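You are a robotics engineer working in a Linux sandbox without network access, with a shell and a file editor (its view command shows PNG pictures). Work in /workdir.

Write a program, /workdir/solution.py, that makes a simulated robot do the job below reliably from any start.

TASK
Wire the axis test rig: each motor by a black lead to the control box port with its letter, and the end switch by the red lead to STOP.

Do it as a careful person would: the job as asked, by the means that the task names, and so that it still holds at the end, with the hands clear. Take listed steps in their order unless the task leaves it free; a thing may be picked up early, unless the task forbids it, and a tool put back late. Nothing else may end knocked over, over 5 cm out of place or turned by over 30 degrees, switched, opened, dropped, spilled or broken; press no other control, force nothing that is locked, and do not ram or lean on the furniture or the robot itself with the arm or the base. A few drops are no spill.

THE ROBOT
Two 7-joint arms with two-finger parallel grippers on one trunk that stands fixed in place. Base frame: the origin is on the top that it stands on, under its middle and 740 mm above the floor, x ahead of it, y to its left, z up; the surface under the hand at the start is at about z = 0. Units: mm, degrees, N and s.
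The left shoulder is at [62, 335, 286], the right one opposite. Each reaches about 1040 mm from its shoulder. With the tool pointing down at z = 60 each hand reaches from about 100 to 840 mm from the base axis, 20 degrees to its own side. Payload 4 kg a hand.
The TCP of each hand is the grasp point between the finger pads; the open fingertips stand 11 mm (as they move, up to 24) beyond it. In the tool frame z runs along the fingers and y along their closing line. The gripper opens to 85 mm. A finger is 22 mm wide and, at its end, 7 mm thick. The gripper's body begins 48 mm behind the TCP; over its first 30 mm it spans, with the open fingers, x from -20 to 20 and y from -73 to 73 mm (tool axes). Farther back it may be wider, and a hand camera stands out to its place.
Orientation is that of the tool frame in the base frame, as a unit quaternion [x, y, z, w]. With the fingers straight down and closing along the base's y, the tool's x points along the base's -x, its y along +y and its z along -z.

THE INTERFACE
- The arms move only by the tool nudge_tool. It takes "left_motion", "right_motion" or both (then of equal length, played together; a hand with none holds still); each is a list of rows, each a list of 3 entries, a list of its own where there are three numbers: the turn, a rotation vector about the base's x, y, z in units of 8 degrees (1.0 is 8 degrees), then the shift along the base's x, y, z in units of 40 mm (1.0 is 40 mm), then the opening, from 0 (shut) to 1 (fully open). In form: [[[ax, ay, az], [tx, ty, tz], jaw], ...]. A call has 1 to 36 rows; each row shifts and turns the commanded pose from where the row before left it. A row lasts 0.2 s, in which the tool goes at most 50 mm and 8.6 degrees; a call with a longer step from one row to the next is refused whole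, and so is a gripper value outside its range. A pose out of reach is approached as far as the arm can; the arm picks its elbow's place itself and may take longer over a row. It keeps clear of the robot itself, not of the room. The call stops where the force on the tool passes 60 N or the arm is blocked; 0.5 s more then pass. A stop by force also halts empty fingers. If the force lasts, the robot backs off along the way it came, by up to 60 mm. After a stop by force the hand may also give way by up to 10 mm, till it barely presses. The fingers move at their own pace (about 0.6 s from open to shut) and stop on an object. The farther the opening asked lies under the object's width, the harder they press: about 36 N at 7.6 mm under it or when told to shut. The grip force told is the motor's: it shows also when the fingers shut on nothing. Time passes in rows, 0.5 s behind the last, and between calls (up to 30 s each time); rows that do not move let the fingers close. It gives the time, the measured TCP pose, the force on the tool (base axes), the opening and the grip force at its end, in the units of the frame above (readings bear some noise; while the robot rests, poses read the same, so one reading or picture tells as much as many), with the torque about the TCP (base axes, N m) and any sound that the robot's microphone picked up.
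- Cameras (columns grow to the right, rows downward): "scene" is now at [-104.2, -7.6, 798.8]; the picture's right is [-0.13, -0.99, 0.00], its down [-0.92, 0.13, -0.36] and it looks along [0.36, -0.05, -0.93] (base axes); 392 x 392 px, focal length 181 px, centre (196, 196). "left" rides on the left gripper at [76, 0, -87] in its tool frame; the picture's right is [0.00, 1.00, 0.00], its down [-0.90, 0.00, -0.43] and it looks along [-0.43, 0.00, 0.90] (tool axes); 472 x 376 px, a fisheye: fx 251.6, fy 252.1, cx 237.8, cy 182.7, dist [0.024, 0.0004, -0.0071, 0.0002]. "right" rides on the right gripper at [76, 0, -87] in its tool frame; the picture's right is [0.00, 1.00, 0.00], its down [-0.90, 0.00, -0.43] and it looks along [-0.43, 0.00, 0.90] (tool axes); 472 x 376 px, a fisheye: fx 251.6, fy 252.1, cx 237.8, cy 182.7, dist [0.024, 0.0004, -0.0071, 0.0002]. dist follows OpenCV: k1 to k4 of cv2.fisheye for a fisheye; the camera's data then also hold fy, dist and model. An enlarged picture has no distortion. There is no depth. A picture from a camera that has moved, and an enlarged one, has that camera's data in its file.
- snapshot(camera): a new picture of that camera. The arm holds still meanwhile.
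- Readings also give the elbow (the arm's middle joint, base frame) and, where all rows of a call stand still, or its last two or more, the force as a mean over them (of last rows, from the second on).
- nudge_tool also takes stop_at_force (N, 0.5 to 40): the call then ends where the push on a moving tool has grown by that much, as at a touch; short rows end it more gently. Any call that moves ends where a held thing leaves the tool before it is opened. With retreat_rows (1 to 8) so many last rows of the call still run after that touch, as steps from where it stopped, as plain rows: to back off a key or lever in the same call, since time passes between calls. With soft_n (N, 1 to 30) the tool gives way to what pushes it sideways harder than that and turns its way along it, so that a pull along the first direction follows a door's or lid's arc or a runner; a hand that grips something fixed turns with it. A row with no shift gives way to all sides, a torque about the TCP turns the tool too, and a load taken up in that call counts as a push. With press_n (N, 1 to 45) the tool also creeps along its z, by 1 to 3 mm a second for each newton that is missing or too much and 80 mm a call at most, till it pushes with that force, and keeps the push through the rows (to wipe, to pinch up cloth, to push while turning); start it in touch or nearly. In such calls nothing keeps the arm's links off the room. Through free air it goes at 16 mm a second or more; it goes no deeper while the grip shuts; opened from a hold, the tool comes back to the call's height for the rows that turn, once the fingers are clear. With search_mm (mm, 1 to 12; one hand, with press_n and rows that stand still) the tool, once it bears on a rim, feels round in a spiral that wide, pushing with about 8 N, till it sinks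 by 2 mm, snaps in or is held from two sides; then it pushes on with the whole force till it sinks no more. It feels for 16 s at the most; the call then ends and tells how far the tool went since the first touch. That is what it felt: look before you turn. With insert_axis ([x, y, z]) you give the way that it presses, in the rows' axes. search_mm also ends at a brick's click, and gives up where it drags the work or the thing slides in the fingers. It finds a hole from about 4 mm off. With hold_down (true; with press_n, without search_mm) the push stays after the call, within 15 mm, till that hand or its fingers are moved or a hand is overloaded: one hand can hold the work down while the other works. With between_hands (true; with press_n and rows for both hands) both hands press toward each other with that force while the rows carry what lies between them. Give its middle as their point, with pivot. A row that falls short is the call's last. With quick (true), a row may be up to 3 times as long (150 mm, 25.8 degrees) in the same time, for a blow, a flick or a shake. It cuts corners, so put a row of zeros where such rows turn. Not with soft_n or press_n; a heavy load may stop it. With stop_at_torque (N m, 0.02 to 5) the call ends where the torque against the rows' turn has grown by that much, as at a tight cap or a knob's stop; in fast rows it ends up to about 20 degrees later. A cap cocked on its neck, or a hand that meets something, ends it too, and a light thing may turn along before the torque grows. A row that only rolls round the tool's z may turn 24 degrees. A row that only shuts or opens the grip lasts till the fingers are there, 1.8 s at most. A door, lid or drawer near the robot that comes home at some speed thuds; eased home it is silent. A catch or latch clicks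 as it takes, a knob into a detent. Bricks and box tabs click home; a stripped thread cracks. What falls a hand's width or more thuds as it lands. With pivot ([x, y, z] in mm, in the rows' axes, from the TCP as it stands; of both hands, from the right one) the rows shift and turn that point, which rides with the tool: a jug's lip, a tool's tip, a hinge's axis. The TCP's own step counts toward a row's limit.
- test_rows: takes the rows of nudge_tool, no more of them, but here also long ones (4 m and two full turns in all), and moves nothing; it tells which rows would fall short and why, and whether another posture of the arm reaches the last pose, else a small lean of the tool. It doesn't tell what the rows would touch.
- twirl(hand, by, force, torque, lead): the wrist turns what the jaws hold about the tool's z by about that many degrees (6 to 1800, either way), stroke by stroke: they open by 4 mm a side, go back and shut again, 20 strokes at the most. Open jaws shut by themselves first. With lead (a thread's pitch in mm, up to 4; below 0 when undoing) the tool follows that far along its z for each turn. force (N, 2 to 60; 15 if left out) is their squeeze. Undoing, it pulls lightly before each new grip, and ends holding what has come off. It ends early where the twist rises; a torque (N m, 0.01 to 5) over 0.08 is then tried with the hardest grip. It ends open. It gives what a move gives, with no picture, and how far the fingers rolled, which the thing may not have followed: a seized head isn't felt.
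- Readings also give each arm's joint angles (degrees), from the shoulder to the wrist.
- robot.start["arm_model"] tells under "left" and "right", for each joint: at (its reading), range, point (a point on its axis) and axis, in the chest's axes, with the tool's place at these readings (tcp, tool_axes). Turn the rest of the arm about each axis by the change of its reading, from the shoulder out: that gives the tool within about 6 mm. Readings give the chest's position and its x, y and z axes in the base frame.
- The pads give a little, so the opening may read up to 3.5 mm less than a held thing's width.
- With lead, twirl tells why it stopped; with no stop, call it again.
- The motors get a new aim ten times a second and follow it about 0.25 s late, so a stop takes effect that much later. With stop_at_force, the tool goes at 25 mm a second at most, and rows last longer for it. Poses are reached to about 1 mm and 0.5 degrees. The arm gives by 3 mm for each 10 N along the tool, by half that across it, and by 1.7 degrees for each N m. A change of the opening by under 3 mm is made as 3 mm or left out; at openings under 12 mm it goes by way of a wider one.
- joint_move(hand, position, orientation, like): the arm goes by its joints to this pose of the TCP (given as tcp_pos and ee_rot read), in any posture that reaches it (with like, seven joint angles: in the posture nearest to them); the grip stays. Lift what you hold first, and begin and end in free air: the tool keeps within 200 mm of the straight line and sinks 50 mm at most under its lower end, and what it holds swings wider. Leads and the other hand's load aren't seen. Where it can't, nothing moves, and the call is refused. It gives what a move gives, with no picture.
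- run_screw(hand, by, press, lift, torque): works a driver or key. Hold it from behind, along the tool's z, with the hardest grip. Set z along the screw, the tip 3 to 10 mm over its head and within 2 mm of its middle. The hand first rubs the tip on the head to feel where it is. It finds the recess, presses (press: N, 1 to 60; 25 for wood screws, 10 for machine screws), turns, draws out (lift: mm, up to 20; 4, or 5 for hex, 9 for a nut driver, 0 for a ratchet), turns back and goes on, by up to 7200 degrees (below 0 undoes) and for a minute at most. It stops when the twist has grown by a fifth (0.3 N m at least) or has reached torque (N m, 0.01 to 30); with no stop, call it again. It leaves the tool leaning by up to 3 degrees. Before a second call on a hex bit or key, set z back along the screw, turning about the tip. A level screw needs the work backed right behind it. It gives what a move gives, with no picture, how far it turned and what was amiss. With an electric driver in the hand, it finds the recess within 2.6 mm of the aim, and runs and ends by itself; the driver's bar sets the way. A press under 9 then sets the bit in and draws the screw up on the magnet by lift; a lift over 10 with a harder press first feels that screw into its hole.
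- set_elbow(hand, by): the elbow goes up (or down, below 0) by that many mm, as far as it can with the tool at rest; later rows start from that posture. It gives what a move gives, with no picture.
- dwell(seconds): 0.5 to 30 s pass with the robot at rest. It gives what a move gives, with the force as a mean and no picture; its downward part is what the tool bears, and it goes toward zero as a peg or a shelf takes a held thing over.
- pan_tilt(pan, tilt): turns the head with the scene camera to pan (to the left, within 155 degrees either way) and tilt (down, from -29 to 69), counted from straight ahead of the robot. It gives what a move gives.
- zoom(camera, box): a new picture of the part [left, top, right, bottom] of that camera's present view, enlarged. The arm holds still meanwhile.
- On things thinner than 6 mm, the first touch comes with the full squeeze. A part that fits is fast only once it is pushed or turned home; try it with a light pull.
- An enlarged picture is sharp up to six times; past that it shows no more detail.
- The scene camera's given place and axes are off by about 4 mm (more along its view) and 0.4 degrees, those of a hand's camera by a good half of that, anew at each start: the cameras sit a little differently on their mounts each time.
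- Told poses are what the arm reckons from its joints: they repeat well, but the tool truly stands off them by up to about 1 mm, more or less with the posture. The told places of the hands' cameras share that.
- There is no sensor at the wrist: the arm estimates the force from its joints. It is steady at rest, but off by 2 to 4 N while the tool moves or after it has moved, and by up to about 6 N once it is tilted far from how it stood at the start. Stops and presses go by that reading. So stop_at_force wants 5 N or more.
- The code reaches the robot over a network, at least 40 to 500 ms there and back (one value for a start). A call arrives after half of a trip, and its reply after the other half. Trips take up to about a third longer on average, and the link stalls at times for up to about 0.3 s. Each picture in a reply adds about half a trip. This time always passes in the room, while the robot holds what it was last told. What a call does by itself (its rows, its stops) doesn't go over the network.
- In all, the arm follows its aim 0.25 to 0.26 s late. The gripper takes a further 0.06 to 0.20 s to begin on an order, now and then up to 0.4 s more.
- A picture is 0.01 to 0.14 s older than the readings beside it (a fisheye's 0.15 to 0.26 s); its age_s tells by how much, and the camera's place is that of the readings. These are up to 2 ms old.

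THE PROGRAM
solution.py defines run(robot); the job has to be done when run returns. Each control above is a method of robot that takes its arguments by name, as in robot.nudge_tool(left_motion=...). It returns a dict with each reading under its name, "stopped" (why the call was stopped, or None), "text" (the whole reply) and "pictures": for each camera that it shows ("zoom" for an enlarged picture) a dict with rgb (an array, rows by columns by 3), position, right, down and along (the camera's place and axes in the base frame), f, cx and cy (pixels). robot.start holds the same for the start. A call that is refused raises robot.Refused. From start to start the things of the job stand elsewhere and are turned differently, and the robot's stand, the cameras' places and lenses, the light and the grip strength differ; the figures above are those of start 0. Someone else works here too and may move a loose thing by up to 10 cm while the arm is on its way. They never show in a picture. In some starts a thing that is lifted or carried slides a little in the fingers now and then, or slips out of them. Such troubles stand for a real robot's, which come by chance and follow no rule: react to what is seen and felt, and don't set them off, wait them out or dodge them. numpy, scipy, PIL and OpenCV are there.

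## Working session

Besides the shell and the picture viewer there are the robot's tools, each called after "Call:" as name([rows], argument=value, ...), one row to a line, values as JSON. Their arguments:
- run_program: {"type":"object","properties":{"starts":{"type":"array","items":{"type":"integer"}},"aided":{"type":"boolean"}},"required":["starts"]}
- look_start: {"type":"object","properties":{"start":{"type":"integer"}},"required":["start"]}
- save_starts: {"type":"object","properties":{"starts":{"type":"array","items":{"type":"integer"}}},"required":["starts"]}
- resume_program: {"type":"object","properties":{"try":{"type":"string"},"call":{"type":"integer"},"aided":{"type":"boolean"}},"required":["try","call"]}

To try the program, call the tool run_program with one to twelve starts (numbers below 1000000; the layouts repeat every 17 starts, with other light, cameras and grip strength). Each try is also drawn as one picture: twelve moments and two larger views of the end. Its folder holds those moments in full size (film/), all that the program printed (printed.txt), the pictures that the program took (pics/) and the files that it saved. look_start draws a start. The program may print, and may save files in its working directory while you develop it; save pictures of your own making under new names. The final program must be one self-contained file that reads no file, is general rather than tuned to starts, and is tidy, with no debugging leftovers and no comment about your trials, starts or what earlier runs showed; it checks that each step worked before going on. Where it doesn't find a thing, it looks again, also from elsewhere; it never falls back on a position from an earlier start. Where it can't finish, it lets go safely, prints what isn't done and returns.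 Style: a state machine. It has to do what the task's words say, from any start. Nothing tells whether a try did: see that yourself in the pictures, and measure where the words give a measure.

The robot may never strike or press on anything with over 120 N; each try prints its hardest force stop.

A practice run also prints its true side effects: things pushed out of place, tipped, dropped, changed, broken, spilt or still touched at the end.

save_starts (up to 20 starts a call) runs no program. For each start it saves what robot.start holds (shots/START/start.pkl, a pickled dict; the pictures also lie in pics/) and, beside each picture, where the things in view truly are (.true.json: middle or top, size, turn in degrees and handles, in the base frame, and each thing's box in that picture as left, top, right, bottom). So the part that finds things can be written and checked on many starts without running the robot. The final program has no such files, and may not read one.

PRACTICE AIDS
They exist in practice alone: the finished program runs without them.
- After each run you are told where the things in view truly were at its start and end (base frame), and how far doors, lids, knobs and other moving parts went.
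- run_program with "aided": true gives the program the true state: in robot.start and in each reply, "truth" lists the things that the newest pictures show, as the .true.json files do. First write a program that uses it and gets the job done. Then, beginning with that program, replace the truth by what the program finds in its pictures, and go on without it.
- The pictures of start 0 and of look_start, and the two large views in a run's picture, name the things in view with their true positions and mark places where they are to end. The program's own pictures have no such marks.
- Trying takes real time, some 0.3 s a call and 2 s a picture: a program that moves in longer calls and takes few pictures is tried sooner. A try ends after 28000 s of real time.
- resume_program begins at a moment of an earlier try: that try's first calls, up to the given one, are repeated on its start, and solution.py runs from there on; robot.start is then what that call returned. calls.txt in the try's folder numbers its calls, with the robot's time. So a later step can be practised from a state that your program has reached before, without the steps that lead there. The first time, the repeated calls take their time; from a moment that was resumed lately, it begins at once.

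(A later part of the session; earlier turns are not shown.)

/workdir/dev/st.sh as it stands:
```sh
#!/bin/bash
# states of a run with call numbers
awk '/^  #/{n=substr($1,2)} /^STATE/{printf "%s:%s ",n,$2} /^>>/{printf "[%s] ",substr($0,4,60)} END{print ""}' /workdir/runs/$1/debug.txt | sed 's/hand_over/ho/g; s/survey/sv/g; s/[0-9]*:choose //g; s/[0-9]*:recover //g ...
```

Call:
run_program(starts=[17,18,19,26,29,24,20,21,30,33,22,27], aided=true)

```text
start 17: the program ran to its end; ended at 1851 s after 800 calls; force stops 0; side effects: none; picture: runs/028_start17/film.png
truly, at the start (base frame, mm): black motor lead middle [63.0, -110.0, 11.0]; black motor lead middle [5.0, -199.0, 14.0]; black motor lead middle [419.0, 231.0, 6.0]; motor plug middle [342.0, 173.0, 6.0], turned 161.0 degrees; motor plug middle [323.0, 209.0, 6.0], turned 161.0 degrees; red switch lead middle [178.0, -171.0, 13.0]; switch plug middle [164.0, -193.0, 6.0], turned 71.0 degrees; axis test rig middle [354.0, -158.0, 34.0], turned 101.0 degrees; yellow towel middle [253.0, -606.0, 19.0], its own corners [[196.0, -553.0, 1.0], [156.0, -627.0, 1.0], [375.0, -639.0, 1.0], [322.0, -476.0, 1.0]], 27% lying open
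truly, at the end (base frame, mm): black motor lead middle [320.0, -272.0, 79.0]; motor plug middle [293.0, -200.0, 67.0], turned -78.0 degrees; motor plug middle [392.0, -260.0, 79.0], turned 100.0 degrees; black motor lead middle [497.0, 80.0, 27.0]; motor plug middle [465.0, -42.0, 6.0], turned 35.0 degrees; motor plug middle [428.0, 115.0, 19.0], turned 8.0 degrees; black motor lead middle [324.0, -107.0, 73.0]; motor plug middle [282.0, -142.0, 67.0], turned 99.0 degrees; motor plug middle [365.0, -119.0, 79.0], turned 100.0 degrees; red switch lead middle [178.0, -171.0, 13.0]; switch plug middle [164.0, -193.0, 6.0], turned 71.0 degrees; switch plug middle [126.0, -181.0, 6.0], turned 27.0 degrees; folded orange t-shirt middle [401.0, 613.0, 31.0], turned 91.0 degrees; folded orange t-shirt middle [395.0, 606.0, 10.0], turned 89.0 degrees; orange t-shirt middle [256.0, 393.0, 30.0], its own corners (two of the hem, then the upper outer ends) [[235.0, 316.0, 2.0], [284.0, 382.0, 5.0], [341.0, 381.0, 1.0], [166.0, 338.0, 1.0]], the middle of its top edge [280.0, 491.0, 9.0], 18% lying open; yellow towel middle [253.0, -606.0, 19.0], its own corners [[196.0, -553.0, 1.0], [156.0, -627.0, 1.0], [375.0, -639.0, 1.0], [322.0, -476.0, 1.0]], 27% lying open
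hand_over: the plug has slid too far in the fingers
insert: the plug does not go in
measure: the plug's outline is unclear
measure: the plug's outline is unclear
measure: the plug's outline is unclear
measure: the plug's outline is unclear
measure: the plug's outline is unclear
measure: the plug's outline is unclear
measure: the plug's outline is unclear
measure: the plug's outline is unclear
measure: the plug's outline is unclear
measure: the plug's outline is unclear
measure: the plug's outline is unclear
measure: the plug's outline is unclear
measure: the plug's outline is unclear
Not done: 4 plugs are not in their sockets.
cpu 290.1 calls 800

start 18: the program ran to its end; ended at 2436 s after 1080 calls; force stops 0; side effects: none; picture: runs/028_start18/film.png
truly, at the start (base frame, mm): black motor lead middle [49.0, 176.0, 17.0]; motor plug middle [77.0, 83.0, 6.0], turned -123.0 degrees; motor plug middle [38.0, 86.0, 6.0], turned 117.0 degrees; black motor lead middle [-31.0, 189.0, 17.0]; motor plug middle [-9.0, 95.0, 6.0], turned 10.0 degrees; black motor lead middle [475.0, 512.0, 5.0]; motor plug middle [385.0, 477.0, 6.0], turned 145.0 degrees; motor plug middle [377.0, 515.0, 6.0], turned 149.0 degrees; red switch lead middle [173.0, 21.0, 11.0]; switch plug middle [156.0, -6.0, 6.0], turned 68.0 degrees; switch plug middle [118.0, 8.0, 6.0], turned 57.0 degrees; axis test rig middle [364.0, 182.0, 34.0], turned 112.0 degrees; orange t-shirt middle [256.0, 693.0, 30.0], its own corners (two of the hem, then the upper outer ends) [[235.0, 616.0, 2.0], [284.0, 682.0, 5.0], [341.0, 681.0, 1.0], [166.0, 638.0, 1.0]], the middle of its top edge [280.0, 791.0, 9.0], 18% lying open; yellow towel middle [253.0, -306.0, 19.0], its own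 corners [[196.0, -253.0, 1.0], [156.0, -327.0, 1.0], [375.0, -339.0, 1.0], [322.0, -176.0, 1.0]], 27% lying open
truly, at the end (base frame, mm): black motor lead middle [388.0, 139.0, 85.0]; motor plug middle [313.0, 129.0, 67.0], turned -66.0 degrees; motor plug middle [421.0, 88.0, 79.0], turned 110.0 degrees; black motor lead middle [350.0, 184.0, 96.0]; motor plug middle [341.0, 289.0, 79.0], turned -70.0 degrees; motor plug middle [335.0, 74.0, 67.0], turned 111.0 degrees; black motor lead middle [319.0, 266.0, 109.0]; motor plug middle [290.0, 185.0, 67.0], turned -68.0 degrees; motor plug middle [368.0, 223.0, 79.0], turned -68.0 degrees; red switch lead middle [319.0, 193.0, 89.0]; switch plug middle [268.0, 240.0, 67.0], turned -67.0 degrees; switch plug middle [404.0, 159.0, 61.0], turned 113.0 degrees; red fuse middle [272.0, -518.0, 16.0], turned 90.0 degrees; blue fuse middle [272.0, -466.0, 16.0], turned 90.0 degrees; memory stick middle [232.0, -466.0, 28.0], turned 90.0 degrees; grey relay middle [232.0, -518.0, 23.0], turned 90.0 degrees
pick_up: the left arm did not arrive (stopped in row 2 (left hand): the held thing left the tool; the commanded pose is now the measured one)
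lay_down: there is no place that the left arm can get to
lay_down: there is no place that the left arm can get to
pick_up: the fingers came down on something
All leads are wired.
cpu 227.4 calls 1080

start 19: the program ran to its end; ended at 2128 s after 981 calls; force stops 0; side effects: none; picture: runs/028_start19/film.png
truly, at the start (base frame, mm): black motor lead middle [78.0, -122.0, 21.0]; motor plug middle [77.0, -150.0, 6.0], turned 103.0 degrees; motor plug middle [38.0, -160.0, 6.0], turned -45.0 degrees; black motor lead middle [-61.0, -150.0, 6.0]; motor plug middle [-47.0, -248.0, 6.0], turned -115.0 degrees; black motor lead middle [360.0, 83.0, 4.0]; motor plug middle [273.0, 127.0, 6.0], turned 97.0 degrees; motor plug middle [297.0, 158.0, 6.0], turned 103.0 degrees; red switch lead middle [178.0, -135.0, 13.0]; switch plug middle [187.0, -223.0, 6.0], turned -26.0 degrees; switch plug middle [146.0, -221.0, 6.0], turned -168.0 degrees; axis test rig middle [356.0, -159.0, 34.0], turned 70.0 degrees; yellow towel middle [253.0, -606.0, 19.0], its own corners [[196.0, -553.0, 1.0], [156.0, -627.0, 1.0], [375.0, -639.0, 1.0], [322.0, -476.0, 1.0]], 27% lying open
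truly, at the end (base frame, mm): black motor lead middle [315.0, -232.0, 114.0]; motor plug middle [336.0, -266.0, 79.0], turned 69.0 degrees; motor plug middle [282.0, -164.0, 67.0], turned 69.0 degrees; black motor lead middle [323.0, -133.0, 139.0]; motor plug middle [409.0, -63.0, 79.0], turned 71.0 degrees; motor plug middle [262.0, -220.0, 67.0], turned 72.0 degrees; black motor lead middle [355.0, -187.0, 91.0]; motor plug middle [303.0, -109.0, 67.0], turned 70.0 degrees; motor plug middle [386.0, -132.0, 80.0], turned -110.0 degrees; red switch lead middle [356.0, -122.0, 121.0]; switch plug middle [369.0, -203.0, 61.0], turned 70.0 degrees; switch plug middle [323.0, -51.0, 67.0], turned 70.0 degrees; folded orange t-shirt middle [401.0, 613.0, 31.0], turned 91.0 degrees; folded orange t-shirt middle [395.0, 606.0, 10.0], turned 89.0 degrees; orange t-shirt middle [256.0, 393.0, 30.0], its own corners (two of the hem, then the upper outer ends) [[235.0, 316.0, 2.0], [284.0, 382.0, 5.0], [341.0, 381.0, 1.0], [166.0, 338.0, 1.0]], the middle of its top edge [280.0, 491.0, 9.0], 18% lying open; yellow towel middle [253.0, -606.0, 19.0], its own corners [[196.0, -553.0, 1.0], [156.0, -627.0, 1.0], [375.0, -639.0, 1.0], [322.0, -476.0, 1.0]], 27% lying open
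lay_down: there is no place that the left arm can get to
lay_down: there is no place that the left arm can get to
hand_over: the plug has slid too far in the fingers
pick_up: the left arm did not arrive (stopped in row 4 (left hand): the held thing left the tool; the commanded pose is now the measured one)
hand_over: no way for the right arm: it found no way there; nothing moved
All leads are wired.
cpu 227.7 calls 981

start 26: the program ran to its end; ended at 1464 s after 749 calls; force stops 0; side effects: none; picture: runs/028_start26/film.png
truly, at the start (base frame, mm): black motor lead middle [96.0, -166.0, 12.0]; motor plug middle [78.0, -221.0, 6.0], turned 74.0 degrees; motor plug middle [39.0, -212.0, 6.0], turned 169.0 degrees; black motor lead middle [-27.0, -183.0, 16.0]; black motor lead middle [309.0, 166.0, 15.0]; motor plug middle [228.0, 121.0, 6.0], turned 151.0 degrees; motor plug middle [211.0, 157.0, 6.0], turned 122.0 degrees; red switch lead middle [165.0, -211.0, 17.0]; switch plug middle [162.0, -260.0, 6.0], turned -14.0 degrees; switch plug middle [122.0, -254.0, 6.0], turned -145.0 degrees; axis test rig middle [345.0, -158.0, 34.0], turned 119.0 degrees; yellow towel middle [253.0, -606.0, 19.0], its own corners [[196.0, -553.0, 1.0], [156.0, -627.0, 1.0], [375.0, -639.0, 1.0], [322.0, -476.0, 1.0]], 27% lying open
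truly, at the end (base frame, mm): black motor lead middle [361.0, -253.0, 98.0]; motor plug middle [413.0, -245.0, 79.0], turned 119.0 degrees; motor plug middle [300.0, -217.0, 67.0], turned -61.0 degrees; black motor lead middle [321.0, -257.0, 144.0]; motor plug middle [328.0, -268.0, 67.0], turned -62.0 degrees; motor plug middle [332.0, -225.0, 70.0], turned 47.0 degrees; black motor lead middle [275.0, -96.0, 100.0]; motor plug middle [344.0, -118.0, 79.0], turned -63.0 degrees; motor plug middle [272.0, -164.0, 67.0], turned 119.0 degrees; red switch lead middle [165.0, -211.0, 17.0]; switch plug middle [162.0, -260.0, 6.0], turned -14.0 degrees; switch plug middle [122.0, -254.0, 6.0], turned -145.0 degrees; folded orange t-shirt middle [401.0, 613.0, 31.0], turned 91.0 degrees; folded orange t-shirt middle [395.0, 606.0, 10.0], turned 89.0 degrees; orange t-shirt middle [256.0, 393.0, 30.0], its own corners (two of the hem, then the upper outer ends) [[235.0, 316.0, 2.0], [284.0, 382.0, 5.0], [341.0, 381.0, 1.0], [166.0, 338.0, 1.0]], the middle of its top edge [280.0, 491.0, 9.0], 18% lying open; yellow towel middle [253.0, -606.0, 19.0], its own corners [[196.0, -553.0, 1.0], [156.0, -627.0, 1.0], [375.0, -639.0, 1.0], [322.0, -476.0, 1.0]], 27% lying open
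lay_down: there is no place that the left arm can get to
lay_down: there is no place that the left arm can get to
choose: no white plug is to be had
choose: no white plug is to be had
choose: no white plug is to be had
choose: no white plug is to be had
choose: no white plug is to be had
Not done: 3 plugs are not in their sockets.
cpu 159.8 calls 749

start 29: the program ran to its end; ended at 1457 s after 756 calls; force stops 0; side effects: none; picture: runs/028_start29/film.png
truly, at the start (base frame, mm): black motor lead middle [436.0, 80.0, 5.0]; motor plug middle [420.0, 176.0, 6.0], turned 45.0 degrees; motor plug middle [460.0, 176.0, 6.0], turned 49.0 degrees; black motor lead middle [519.0, -19.0, 6.0]; motor plug middle [491.0, 73.0, 6.0], turned 51.0 degrees; motor plug middle [530.0, 78.0, 6.0], turned 47.0 degrees; black motor lead middle [174.0, -165.0, 4.0]; motor plug middle [265.0, -200.0, 6.0], turned -78.0 degrees; motor plug middle [244.0, -234.0, 6.0], turned -71.0 degrees; red switch lead middle [378.0, 8.0, 5.0]; switch plug middle [358.0, 103.0, 6.0], turned 37.0 degrees; switch plug middle [398.0, 105.0, 6.0], turned 44.0 degrees; axis test rig middle [204.0, 47.0, 34.0], turned -85.0 degrees
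truly, at the end (base frame, mm): black motor lead middle [199.0, 35.0, 71.0]; motor plug middle [274.0, 23.0, 67.0], turned -87.0 degrees; motor plug middle [189.0, 9.0, 79.0], turned 94.0 degrees; black motor lead middle [216.0, 10.0, 93.0]; motor plug middle [263.0, 142.0, 67.0], turned 95.0 degrees; motor plug middle [196.0, -63.0, 80.0], turned -86.0 degrees; black motor lead middle [201.0, 76.0, 106.0]; motor plug middle [269.0, 83.0, 67.0], turned -86.0 degrees; motor plug middle [176.0, 152.0, 79.0], turned -84.0 degrees; red switch lead middle [196.0, -4.0, 94.0]; switch plug middle [280.0, -36.0, 67.0], turned -85.0 degrees; switch plug middle [173.0, 80.0, 61.0], turned -85.0 degrees; orange t-shirt middle [245.0, -493.0, 30.0], its own corners (two of the hem, then the upper outer ends) [[266.0, -416.0, 2.0], [216.0, -482.0, 5.0], [159.0, -481.0, 1.0], [334.0, -438.0, 1.0]], the middle of its top edge [220.0, -592.0, 9.0], 18% lying open; yellow towel middle [247.0, 506.0, 19.0], its own corners [[304.0, 453.0, 1.0], [344.0, 527.0, 1.0], [125.0, 539.0, 1.0], [178.0, 376.0, 1.0]], 27% lying open; orange terminal plug middle [312.0, 666.0, 18.0], turned -90.0 degrees; memory stick middle [268.0, 666.0, 28.0], turned -90.0 degrees
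pick_up: the left arm did not arrive (stopped in row 5 (left hand): the held thing left the tool; the commanded pose is now the measured one)
All leads are wired.
cpu 196.7 calls 756

start 24: the program ran to its end; ended at 3670 s after 1523 calls; force stops 0; side effects: none; picture: runs/028_start24/film.png
truly, at the start (base frame, mm): black motor lead middle [450.0, 257.0, 15.0]; motor plug middle [441.0, 325.0, 6.0], turned -158.0 degrees; motor plug middle [481.0, 328.0, 6.0], turned -60.0 degrees; black motor lead middle [573.0, 120.0, 4.0]; motor plug middle [514.0, 197.0, 6.0], turned 72.0 degrees; motor plug middle [549.0, 216.0, 6.0], turned 80.0 degrees; black motor lead middle [0.0, -119.0, 12.0]; motor plug middle [77.0, -162.0, 6.0], turned 16.0 degrees; motor plug middle [54.0, -196.0, 6.0], turned -90.0 degrees; red switch lead middle [363.0, 201.0, 10.0]; switch plug middle [303.0, 266.0, 6.0], turned -72.0 degrees; switch plug middle [341.0, 279.0, 6.0], turned 110.0 degrees; axis test rig middle [178.0, 52.0, 34.0], turned -83.0 degrees; orange t-shirt middle [245.0, -393.0, 30.0], its own corners (two of the hem, then the upper outer ends) [[266.0, -316.0, 2.0], [216.0, -382.0, 5.0], [159.0, -381.0, 1.0], [334.0, -338.0, 1.0]], the middle of its top edge [220.0, -491.0, 9.0], 18% lying open
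truly, at the end (base frame, mm): black motor lead middle [151.0, 63.0, 90.0]; motor plug middle [243.0, 32.0, 67.0], turned 96.0 degrees; motor plug middle [157.0, 18.0, 80.0], turned -84.0 degrees; black motor lead middle [160.0, 123.0, 90.0]; motor plug middle [144.0, 161.0, 80.0], turned 96.0 degrees; motor plug middle [237.0, 91.0, 67.0], turned -85.0 degrees; black motor lead middle [210.0, 47.0, 112.0]; motor plug middle [232.0, 151.0, 67.0], turned 94.0 degrees; motor plug middle [166.0, -54.0, 79.0], turned -86.0 degrees; red switch lead middle [212.0, 46.0, 113.0]; switch plug middle [141.0, 87.0, 61.0], turned -86.0 degrees; switch plug middle [249.0, -28.0, 67.0], turned 98.0 degrees; orange t-shirt middle [245.0, -393.0, 30.0], its own corners (two of the hem, then the upper outer ends) [[266.0, -316.0, 2.0], [216.0, -382.0, 5.0], [159.0, -381.0, 1.0], [334.0, -338.0, 1.0]], the middle of its top edge [220.0, -491.0, 9.0], 18% lying open; yellow towel middle [247.0, 606.0, 19.0], its own corners [[304.0, 553.0, 1.0], [344.0, 627.0, 1.0], [125.0, 639.0, 1.0], [177.0, 476.0, 1.0]], 27% lying open; orange terminal plug middle [312.0, 766.0, 18.0], turned -90.0 degrees; memory stick middle [268.0, 766.0, 28.0], turned -90.0 degrees
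aim_plug: the plug is not to be made out in the fingers
measure: the plug is not where it was seen
pick_up: the fingers came down on something
pick_up: the fingers closed to 0.0 mm, not on the plug alone
measure: the plug's outline is unclear
measure: the plug's outline is unclear
measure: no way for the left arm: it found no way there; nothing moved
hand_over: the plug is not to be made out in the fingers
release: the right hand is caught in a cord
All leads are wired.
cpu 329.5 calls 1523

start 20: the program ran to its end; ended at 1934 s after 817 calls; force stops 0; side effects: none; picture: runs/028_start20/film.png
truly, at the start (base frame, mm): black motor lead middle [466.0, -13.0, 5.0]; motor plug middle [424.0, 77.0, 6.0], turned 172.0 degrees; motor plug middle [463.0, 84.0, 6.0], turned 143.0 degrees; black motor lead middle [503.0, 7.0, 11.0]; motor plug middle [504.0, 106.0, 6.0], turned 124.0 degrees; motor plug middle [542.0, 95.0, 6.0], turned 117.0 degrees; black motor lead middle [5.0, -234.0, 5.0]; motor plug middle [84.0, -201.0, 6.0], turned 80.0 degrees; motor plug middle [101.0, -237.0, 6.0], turned 6.0 degrees; red switch lead middle [347.0, 47.0, 16.0]; switch plug middle [344.0, 131.0, 6.0], turned 177.0 degrees; switch plug middle [384.0, 127.0, 6.0], turned -5.0 degrees; axis test rig middle [196.0, 37.0, 34.0], turned -85.0 degrees; orange t-shirt middle [245.0, -493.0, 30.0], its own corners (two of the hem, then the upper outer ends) [[266.0, -416.0, 2.0], [216.0, -482.0, 5.0], [159.0, -481.0, 1.0], [334.0, -438.0, 1.0]], the middle of its top edge [220.0, -592.0, 9.0], 18% lying open
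truly, at the end (base frame, mm): black motor lead middle [182.0, 14.0, 81.0]; motor plug middle [267.0, 14.0, 67.0], turned -85.0 degrees; motor plug middle [183.0, 0.0, 79.0], turned 95.0 degrees; black motor lead middle [193.0, 70.0, 113.0]; motor plug middle [261.0, 74.0, 67.0], turned -86.0 degrees; motor plug middle [169.0, 144.0, 79.0], turned -85.0 degrees; black motor lead middle [255.0, 24.0, 108.0]; motor plug middle [256.0, 133.0, 67.0], turned -83.0 degrees; motor plug middle [189.0, -71.0, 79.0], turned -83.0 degrees; red switch lead middle [195.0, -9.0, 114.0]; switch plug middle [165.0, 71.0, 61.0], turned -84.0 degrees; switch plug middle [273.0, -46.0, 67.0], turned -85.0 degrees; orange t-shirt middle [245.0, -493.0, 30.0], its own corners (two of the hem, then the upper outer ends) [[266.0, -416.0, 2.0], [216.0, -482.0, 5.0], [159.0, -481.0, 1.0], [334.0, -438.0, 1.0]], the middle of its top edge [220.0, -592.0, 9.0], 18% lying open; yellow towel middle [247.0, 506.0, 19.0], its own corners [[304.0, 453.0, 1.0], [344.0, 527.0, 1.0], [125.0, 539.0, 1.0], [178.0, 376.0, 1.0]], 27% lying open; orange terminal plug middle [312.0, 666.0, 18.0], turned -90.0 degrees; memory stick middle [268.0, 666.0, 28.0], turned -90.0 degrees
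hand_over: the plug is not to be made out in the fingers
hand_over: the plug is not to be made out in the fingers
All leads are wired.
cpu 223.0 calls 817

start 21: the program ran to its end; ended at 2038 s after 876 calls; force stops 0; side effects: none; picture: runs/028_start21/film.png
truly, at the start (base frame, mm): black motor lead middle [435.0, 142.0, 8.0]; motor plug middle [416.0, 237.0, 6.0], turned 46.0 degrees; motor plug middle [456.0, 237.0, 6.0], turned 23.0 degrees; black motor lead middle [518.0, 123.0, 5.0]; motor plug middle [512.0, 220.0, 6.0], turned 37.0 degrees; motor plug middle [552.0, 215.0, 6.0], turned 41.0 degrees; black motor lead middle [-4.0, -225.0, 10.0]; motor plug middle [79.0, -215.0, 6.0], turned 67.0 degrees; motor plug middle [87.0, -255.0, 6.0], turned -13.0 degrees; red switch lead middle [403.0, 58.0, 9.0]; switch plug middle [355.0, 144.0, 6.0], turned -173.0 degrees; switch plug middle [394.0, 155.0, 6.0], turned 110.0 degrees; axis test rig middle [180.0, 6.0, 34.0], turned -93.0 degrees; orange t-shirt middle [245.0, -443.0, 30.0], its own corners (two of the hem, then the upper outer ends) [[266.0, -366.0, 2.0], [216.0, -432.0, 5.0], [159.0, -431.0, 1.0], [334.0, -388.0, 1.0]], the middle of its top edge [220.0, -541.0, 9.0], 18% lying open
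truly, at the end (base frame, mm): black motor lead middle [191.0, 41.0, 94.0]; motor plug middle [249.0, 32.0, 67.0], turned -95.0 degrees; motor plug middle [167.0, 114.0, 79.0], turned -92.0 degrees; black motor lead middle [207.0, 9.0, 94.0]; motor plug middle [160.0, -29.0, 79.0], turned 86.0 degrees; motor plug middle [246.0, -27.0, 67.0], turned -94.0 degrees; black motor lead middle [198.0, -2.0, 116.0]; motor plug middle [157.0, -101.0, 79.0], turned -94.0 degrees; motor plug middle [252.0, 92.0, 67.0], turned -91.0 degrees; red switch lead middle [192.0, -6.0, 91.0]; switch plug middle [154.0, 43.0, 61.0], turned 87.0 degrees; switch plug middle [244.0, -87.0, 67.0], turned -93.0 degrees; orange t-shirt middle [245.0, -443.0, 30.0], its own corners (two of the hem, then the upper outer ends) [[266.0, -366.0, 2.0], [216.0, -432.0, 5.0], [159.0, -431.0, 1.0], [334.0, -388.0, 1.0]], the middle of its top edge [220.0, -541.0, 9.0], 18% lying open; yellow towel middle [247.0, 556.0, 19.0], its own corners [[304.0, 503.0, 1.0], [344.0, 577.0, 1.0], [125.0, 589.0, 1.0], [177.0, 426.0, 1.0]], 27% lying open; orange terminal plug middle [312.0, 716.0, 18.0], turned -90.0 degrees; memory stick middle [268.0, 716.0, 28.0], turned -90.0 degrees
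All leads are wired.
cpu 202.9 calls 876

start 30: the program did not end by itself; ended at 1191 s after 587 calls; force stops 0; side effects: rig lead z b is still touched; rig lead z is still touched; picture: runs/028_start30/film.png
truly, at the start (base frame, mm): black motor lead middle [443.0, 181.0, 14.0]; motor plug middle [420.0, 276.0, 6.0], turned -177.0 degrees; motor plug middle [460.0, 276.0, 6.0], turned 131.0 degrees; black motor lead middle [475.0, 126.0, 9.0]; motor plug middle [490.0, 215.0, 6.0], turned 139.0 degrees; motor plug middle [529.0, 206.0, 6.0], turned 51.0 degrees; black motor lead middle [95.0, -185.0, 12.0]; motor plug middle [161.0, -126.0, 6.0], turned 166.0 degrees; motor plug middle [185.0, -159.0, 6.0], turned -29.0 degrees; red switch lead middle [308.0, 272.0, 12.0]; switch plug middle [338.0, 353.0, 6.0], turned 157.0 degrees; switch plug middle [375.0, 338.0, 6.0], turned 40.0 degrees; axis test rig middle [202.0, 81.0, 34.0], turned -77.0 degrees
truly, at the end (base frame, mm): black motor lead middle [235.0, 8.0, 87.0]; motor plug middle [275.0, 63.0, 67.0], turned -79.0 degrees; motor plug middle [193.0, 38.0, 79.0], turned -79.0 degrees; black motor lead middle [211.0, 114.0, 147.0]; motor plug middle [262.0, 121.0, 67.0], turned -78.0 degrees; motor plug middle [160.0, 177.0, 79.0], turned -78.0 degrees; black motor lead middle [264.0, 264.0, 151.0]; motor plug middle [248.0, 180.0, 67.0], turned -75.0 degrees; motor plug middle [247.0, 315.0, 217.0], turned -180.0 degrees; red switch lead middle [308.0, 271.0, 12.0]; switch plug middle [338.0, 353.0, 6.0], turned 159.0 degrees; switch plug middle [376.0, 338.0, 6.0], turned 65.0 degrees; axis test rig middle [202.0, 77.0, 34.0], turned -77.0 degrees; yellow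 towel middle [247.0, 606.0, 19.0], its own corners [[304.0, 553.0, 1.0], [344.0, 627.0, 1.0], [125.0, 639.0, 1.0], [177.0, 476.0, 1.0]], 27% lying open; memory stick middle [268.0, 766.0, 28.0], turned -90.0 degrees; blue fuse middle [228.0, 766.0, 16.0], turned -90.0 degrees
insert: the plug does not go in

start 33: the program ran to its end; ended at 1833 s after 889 calls; force stops 0; side effects: none; picture: runs/028_start33/film.png
truly, at the start (base frame, mm): black motor lead middle [439.0, 124.0, 6.0]; motor plug middle [418.0, 218.0, 6.0], turned 45.0 degrees; motor plug middle [458.0, 220.0, 6.0], turned 46.0 degrees; black motor lead middle [530.0, 118.0, 5.0]; motor plug middle [500.0, 210.0, 6.0], turned 52.0 degrees; motor plug middle [540.0, 215.0, 6.0], turned 56.0 degrees; black motor lead middle [56.0, -228.0, 4.0]; motor plug middle [132.0, -168.0, 6.0], turned -17.0 degrees; motor plug middle [151.0, -204.0, 6.0], turned -11.0 degrees; red switch lead middle [307.0, 287.0, 10.0]; switch plug middle [296.0, 374.0, 6.0], turned -176.0 degrees; switch plug middle [337.0, 376.0, 6.0], turned 0.0 degrees; axis test rig middle [195.0, 88.0, 34.0], turned -74.0 degrees
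truly, at the end (base frame, mm): black motor lead middle [210.0, 112.0, 114.0]; motor plug middle [149.0, 186.0, 79.0], turned 106.0 degrees; motor plug middle [253.0, 136.0, 67.0], turned -76.0 degrees; black motor lead middle [206.0, 86.0, 125.0]; motor plug middle [236.0, 193.0, 67.0], turned 107.0 degrees; motor plug middle [208.0, -21.0, 79.0], turned 104.0 degrees; black motor lead middle [229.0, 22.0, 112.0]; motor plug middle [268.0, 78.0, 67.0], turned -74.0 degrees; motor plug middle [188.0, 49.0, 79.0], turned -72.0 degrees; red switch lead middle [219.0, 62.0, 132.0]; switch plug middle [159.0, 115.0, 61.0], turned -74.0 degrees; switch plug middle [286.0, 20.0, 67.0], turned -74.0 degrees; orange t-shirt middle [245.0, -393.0, 30.0], its own corners (two of the hem, then the upper outer ends) [[266.0, -316.0, 2.0], [216.0, -382.0, 5.0], [159.0, -381.0, 1.0], [334.0, -338.0, 1.0]], the middle of its top edge [220.0, -492.0, 9.0], 18% lying open; yellow towel middle [247.0, 606.0, 19.0], its own corners [[304.0, 553.0, 1.0], [344.0, 627.0, 1.0], [125.0, 639.0, 1.0], [178.0, 476.0, 1.0]], 27% lying open; orange terminal plug middle [312.0, 766.0, 18.0], turned -90.0 degrees; memory stick middle [268.0, 766.0, 28.0], turned -90.0 degrees
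hand_over: the plug is not to be made out in the fingers
All leads are wired.
cpu 211.6 calls 889

start 22: the program ran to its end; ended at 1780 s after 758 calls; force stops 0; side effects: none; picture: runs/028_start22/film.png
truly, at the start (base frame, mm): black motor lead middle [437.0, 81.0, 12.0]; motor plug middle [420.0, 176.0, 6.0], turned 41.0 degrees; motor plug middle [460.0, 176.0, 6.0], turned 15.0 degrees; black motor lead middle [577.0, 97.0, 16.0]; motor plug middle [512.0, 170.0, 6.0], turned -142.0 degrees; motor plug middle [548.0, 188.0, 6.0], turned 150.0 degrees; black motor lead middle [20.0, -217.0, 7.0]; motor plug middle [97.0, -171.0, 6.0], turned 86.0 degrees; motor plug middle [115.0, -208.0, 6.0], turned 1.0 degrees; red switch lead middle [396.0, 142.0, 4.0]; switch plug middle [347.0, 227.0, 6.0], turned -167.0 degrees; switch plug middle [385.0, 240.0, 6.0], turned 178.0 degrees; axis test rig middle [189.0, 51.0, 34.0], turned -80.0 degrees; orange t-shirt middle [245.0, -493.0, 30.0], its own corners (two of the hem, then the upper outer ends) [[266.0, -416.0, 2.0], [216.0, -482.0, 5.0], [159.0, -481.0, 1.0], [334.0, -438.0, 1.0]], the middle of its top edge [220.0, -591.0, 9.0], 18% lying open
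truly, at the end (base frame, mm): black motor lead middle [167.0, 116.0, 96.0]; motor plug middle [152.0, 155.0, 79.0], turned 100.0 degrees; motor plug middle [250.0, 93.0, 67.0], turned -80.0 degrees; black motor lead middle [191.0, 49.0, 114.0]; motor plug middle [240.0, 152.0, 67.0], turned -81.0 degrees; motor plug middle [191.0, -58.0, 79.0], turned 99.0 degrees; black motor lead middle [197.0, 39.0, 77.0]; motor plug middle [179.0, 13.0, 79.0], turned -80.0 degrees; motor plug middle [262.0, 34.0, 67.0], turned -81.0 degrees; red switch lead middle [198.0, 11.0, 127.0]; switch plug middle [156.0, 82.0, 61.0], turned 101.0 degrees; switch plug middle [272.0, -25.0, 67.0], turned -79.0 degrees; orange t-shirt middle [245.0, -493.0, 30.0], its own corners (two of the hem, then the upper outer ends) [[266.0, -416.0, 2.0], [216.0, -482.0, 5.0], [159.0, -481.0, 1.0], [334.0, -438.0, 1.0]], the middle of its top edge [220.0, -591.0, 9.0], 18% lying open; yellow towel middle [247.0, 506.0, 19.0], its own corners [[304.0, 453.0, 1.0], [344.0, 527.0, 1.0], [125.0, 539.0, 1.0], [177.0, 376.0, 1.0]], 27% lying open; orange terminal plug middle [312.0, 666.0, 18.0], turned -90.0 degrees; memory stick middle [268.0, 666.0, 28.0], turned -90.0 degrees
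All leads are wired.
cpu 205.0 calls 758

start 27: the program ran to its end; ended at 2442 s after 1090 calls; force stops 0; side effects: none; picture: runs/028_start27/film.png
truly, at the start (base frame, mm): black motor lead middle [385.0, 130.0, 6.0]; motor plug middle [370.0, 226.0, 6.0], turned 68.0 degrees; motor plug middle [410.0, 226.0, 6.0], turned 46.0 degrees; black motor lead middle [437.0, 176.0, 5.0]; motor plug middle [443.0, 274.0, 6.0], turned -10.0 degrees; motor plug middle [481.0, 263.0, 6.0], turned 51.0 degrees; black motor lead middle [42.0, -194.0, 8.0]; motor plug middle [131.0, -210.0, 6.0], turned 49.0 degrees; motor plug middle [121.0, -249.0, 6.0], turned -34.0 degrees; red switch lead middle [321.0, 157.0, 5.0]; switch plug middle [288.0, 248.0, 6.0], turned 50.0 degrees; switch plug middle [327.0, 255.0, 6.0], turned 50.0 degrees
truly, at the end (base frame, mm): black motor lead middle [158.0, 81.0, 95.0]; motor plug middle [139.0, 129.0, 79.0], turned 96.0 degrees; motor plug middle [230.0, 60.0, 68.0], turned -85.0 degrees; black motor lead middle [159.0, 9.0, 78.0]; motor plug middle [237.0, -1.0, 67.0], turned -87.0 degrees; motor plug middle [153.0, -15.0, 80.0], turned 95.0 degrees; black motor lead middle [197.0, 24.0, 94.0]; motor plug middle [226.0, 119.0, 67.0], turned 93.0 degrees; motor plug middle [158.0, -86.0, 79.0], turned -87.0 degrees; red switch lead middle [149.0, -21.0, 107.0]; switch plug middle [136.0, 57.0, 61.0], turned -85.0 degrees; switch plug middle [242.0, -61.0, 67.0], turned 97.0 degrees; orange t-shirt middle [195.0, -443.0, 30.0], its own corners (two of the hem, then the upper outer ends) [[216.0, -366.0, 2.0], [166.0, -432.0, 5.0], [109.0, -431.0, 1.0], [284.0, -388.0, 1.0]], the middle of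 its top edge [170.0, -541.0, 9.0], 18% lying open; yellow towel middle [197.0, 560.0, 17.0], its own corners [[260.0, 507.0, 1.0], [295.0, 587.0, 1.0], [75.0, 589.0, 1.0], [127.0, 426.0, 1.0]], 28% lying open; orange terminal plug middle [262.0, 716.0, 18.0], turned -90.0 degrees; black terminal plug middle [304.0, 742.0, 18.0], turned -90.0 degrees
insert: the plug does not go in
All leads are wired.
cpu 241.7 calls 1090
```

```bash
cd /workdir; tail -5 runs/028_start30/debug.txt | cut -c1-250; tail -3 runs/028_start30/calls.txt; ls runs/028_start30 | grep -v "^v" ; cat runs/028_start30/printed.txt; dev/st.sh 028_start30 | cut -c1-1200
```

```text
  #583 test left every row is in reach
  #584 nudge l {'stop_at_force': 9} t1189.7 p[246.9, 378.4, 245.1] F[-0.1, 0.3, -2.2] w27.5 q[-42, 7, 9, 123, -22, 79, -28] 
  #585 dwell r  t1190.8 p[247.2, 297.7, 229.1] F[-2.5, -1.1, 0.2] w10.7 q[26, 47, -60, 108, -46, -15, 85] 
  #586 zoom right
  #587 zoom left
585 1190.8 s dwell
586 1191.0 s zoom
587 1191.1 s zoom
calls.txt
debug.txt
film
film.png
pics
printed.txt
solution.py
insert: the plug does not go in
:find_rig 49:sv 57:me 65:pu 75:pr 77:size_up 84:ho 105:carry 114:aim 117:in 125:rel 129:sv 140:me 148:pu 158:pr 160:ho 181:carry 183:aim 186:in 193:rel 197:sv 208:me 216:pu 226:pr 228:size_up 235:ho 256:carry 265:aim 268:in 275:rel 279:sv 290:me 298:pu 308:pr 310:ho 331:carry 333:aim 336:in 344:rel 348:sv 359:me 367:pu 377:pr 379:size_up 386:ho 406:carry 416:aim 419:in 430:aim 433:in [in: the plug does not go in] 449:lay_down 460:sv 471:me 479:pu 489:pr 491:size_up 498:ho 519:carry 528:aim 531:in 537:rel 541:sv 552:me 560:pu 570:pr 572:ho 
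```

```bash
cd /workdir; ls; ls src dev runs | head -150; wc -l src/*.py
```

```text
dev
pics
runs
shots
solution.py
src
start0
dev:
a.png
arm5.json
b.png
build.sh
cache_011_start0.pkl
cache_011_start1.pkl
cache_011_start13.pkl
cache_011_start4.pkl
cache_012_start10.pkl
cache_012_start2.pkl
cache_012_start3.pkl
cache_012_start5.pkl
cache_012_start7.pkl
cache_012_start9.pkl
collect1.py
collect2.py
collect3.py
data.py
dn.py
dv.sh
e28.py
e29.py
fit2.py
fix_015_10.pkl
fix_015_13.pkl
fix_015_3.pkl
fix_015_4.pkl
fix_015_5.pkl
fix_015_7.pkl
geo.py
hang.pkl
hook.py
ins.py
land.py
lib0.py
lib1.py
m1.py
mont.py
mont0.png
mont1.png
p1.py
p_push.py
p_strip.py
probe.sh
s1.py
s2.py
src_015
src_017
src_021
src_028
st.sh
sub.py
t1.py
t10.py
t11.py
t12.py
t13.py
t14.py
t15.py
t16.py
t17.py
t2.py
t3.py
t4.py
t5.py
t6.py
t7.py
t8.py
t9.py
t_pinch.py
t_strip.py
v1.py
v2.py
v3.py
v4.py
v5.py
v6.py
v7.py
v8.py

runs:
002_start1
003_start7
004_start7
005_start16
006_start16
007_start16
008_start16
009_start16
010_start16
011_start0
011_start1
011_start13
011_start4
012_start10
012_start2
012_start3
012_start5
012_start7
012_start9
013_start9
014_start4
014_start7
015_start10
015_start13
015_start3
015_start4
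015_start5
015_start7
016_start5
017_start0
017_start1
017_start13
017_start3
017_start4
017_start5
018_start1
019_start1
020_start0
020_start1
020_start13
020_start16
020_start2
020_start4
020_start7
020_start9
021_start0
021_start11
021_start12
021_start14
021_start15
021_start6
021_start7
021_start8
022_start0
023_start0
024_start0
025_start0
026_start7
027_start7
028_start17
028_start18
028_start19
028_start20
028_start21
028_start22
028_start24
028_start26
028_start27
    17 src/00_head.py
    67 src/10_geometry.py
    83 src/20_arm.py
   276 src/30_motion.py
   124 src/40_camera.py
    57 src/45_topview.py
   174 src/50_rig.py
   171 src/55_plug.py
   134 src/57_held.py
   253 src/60_plan.py
   112 src/65_table.py
   595 src/70_job.py
  2063 total
```

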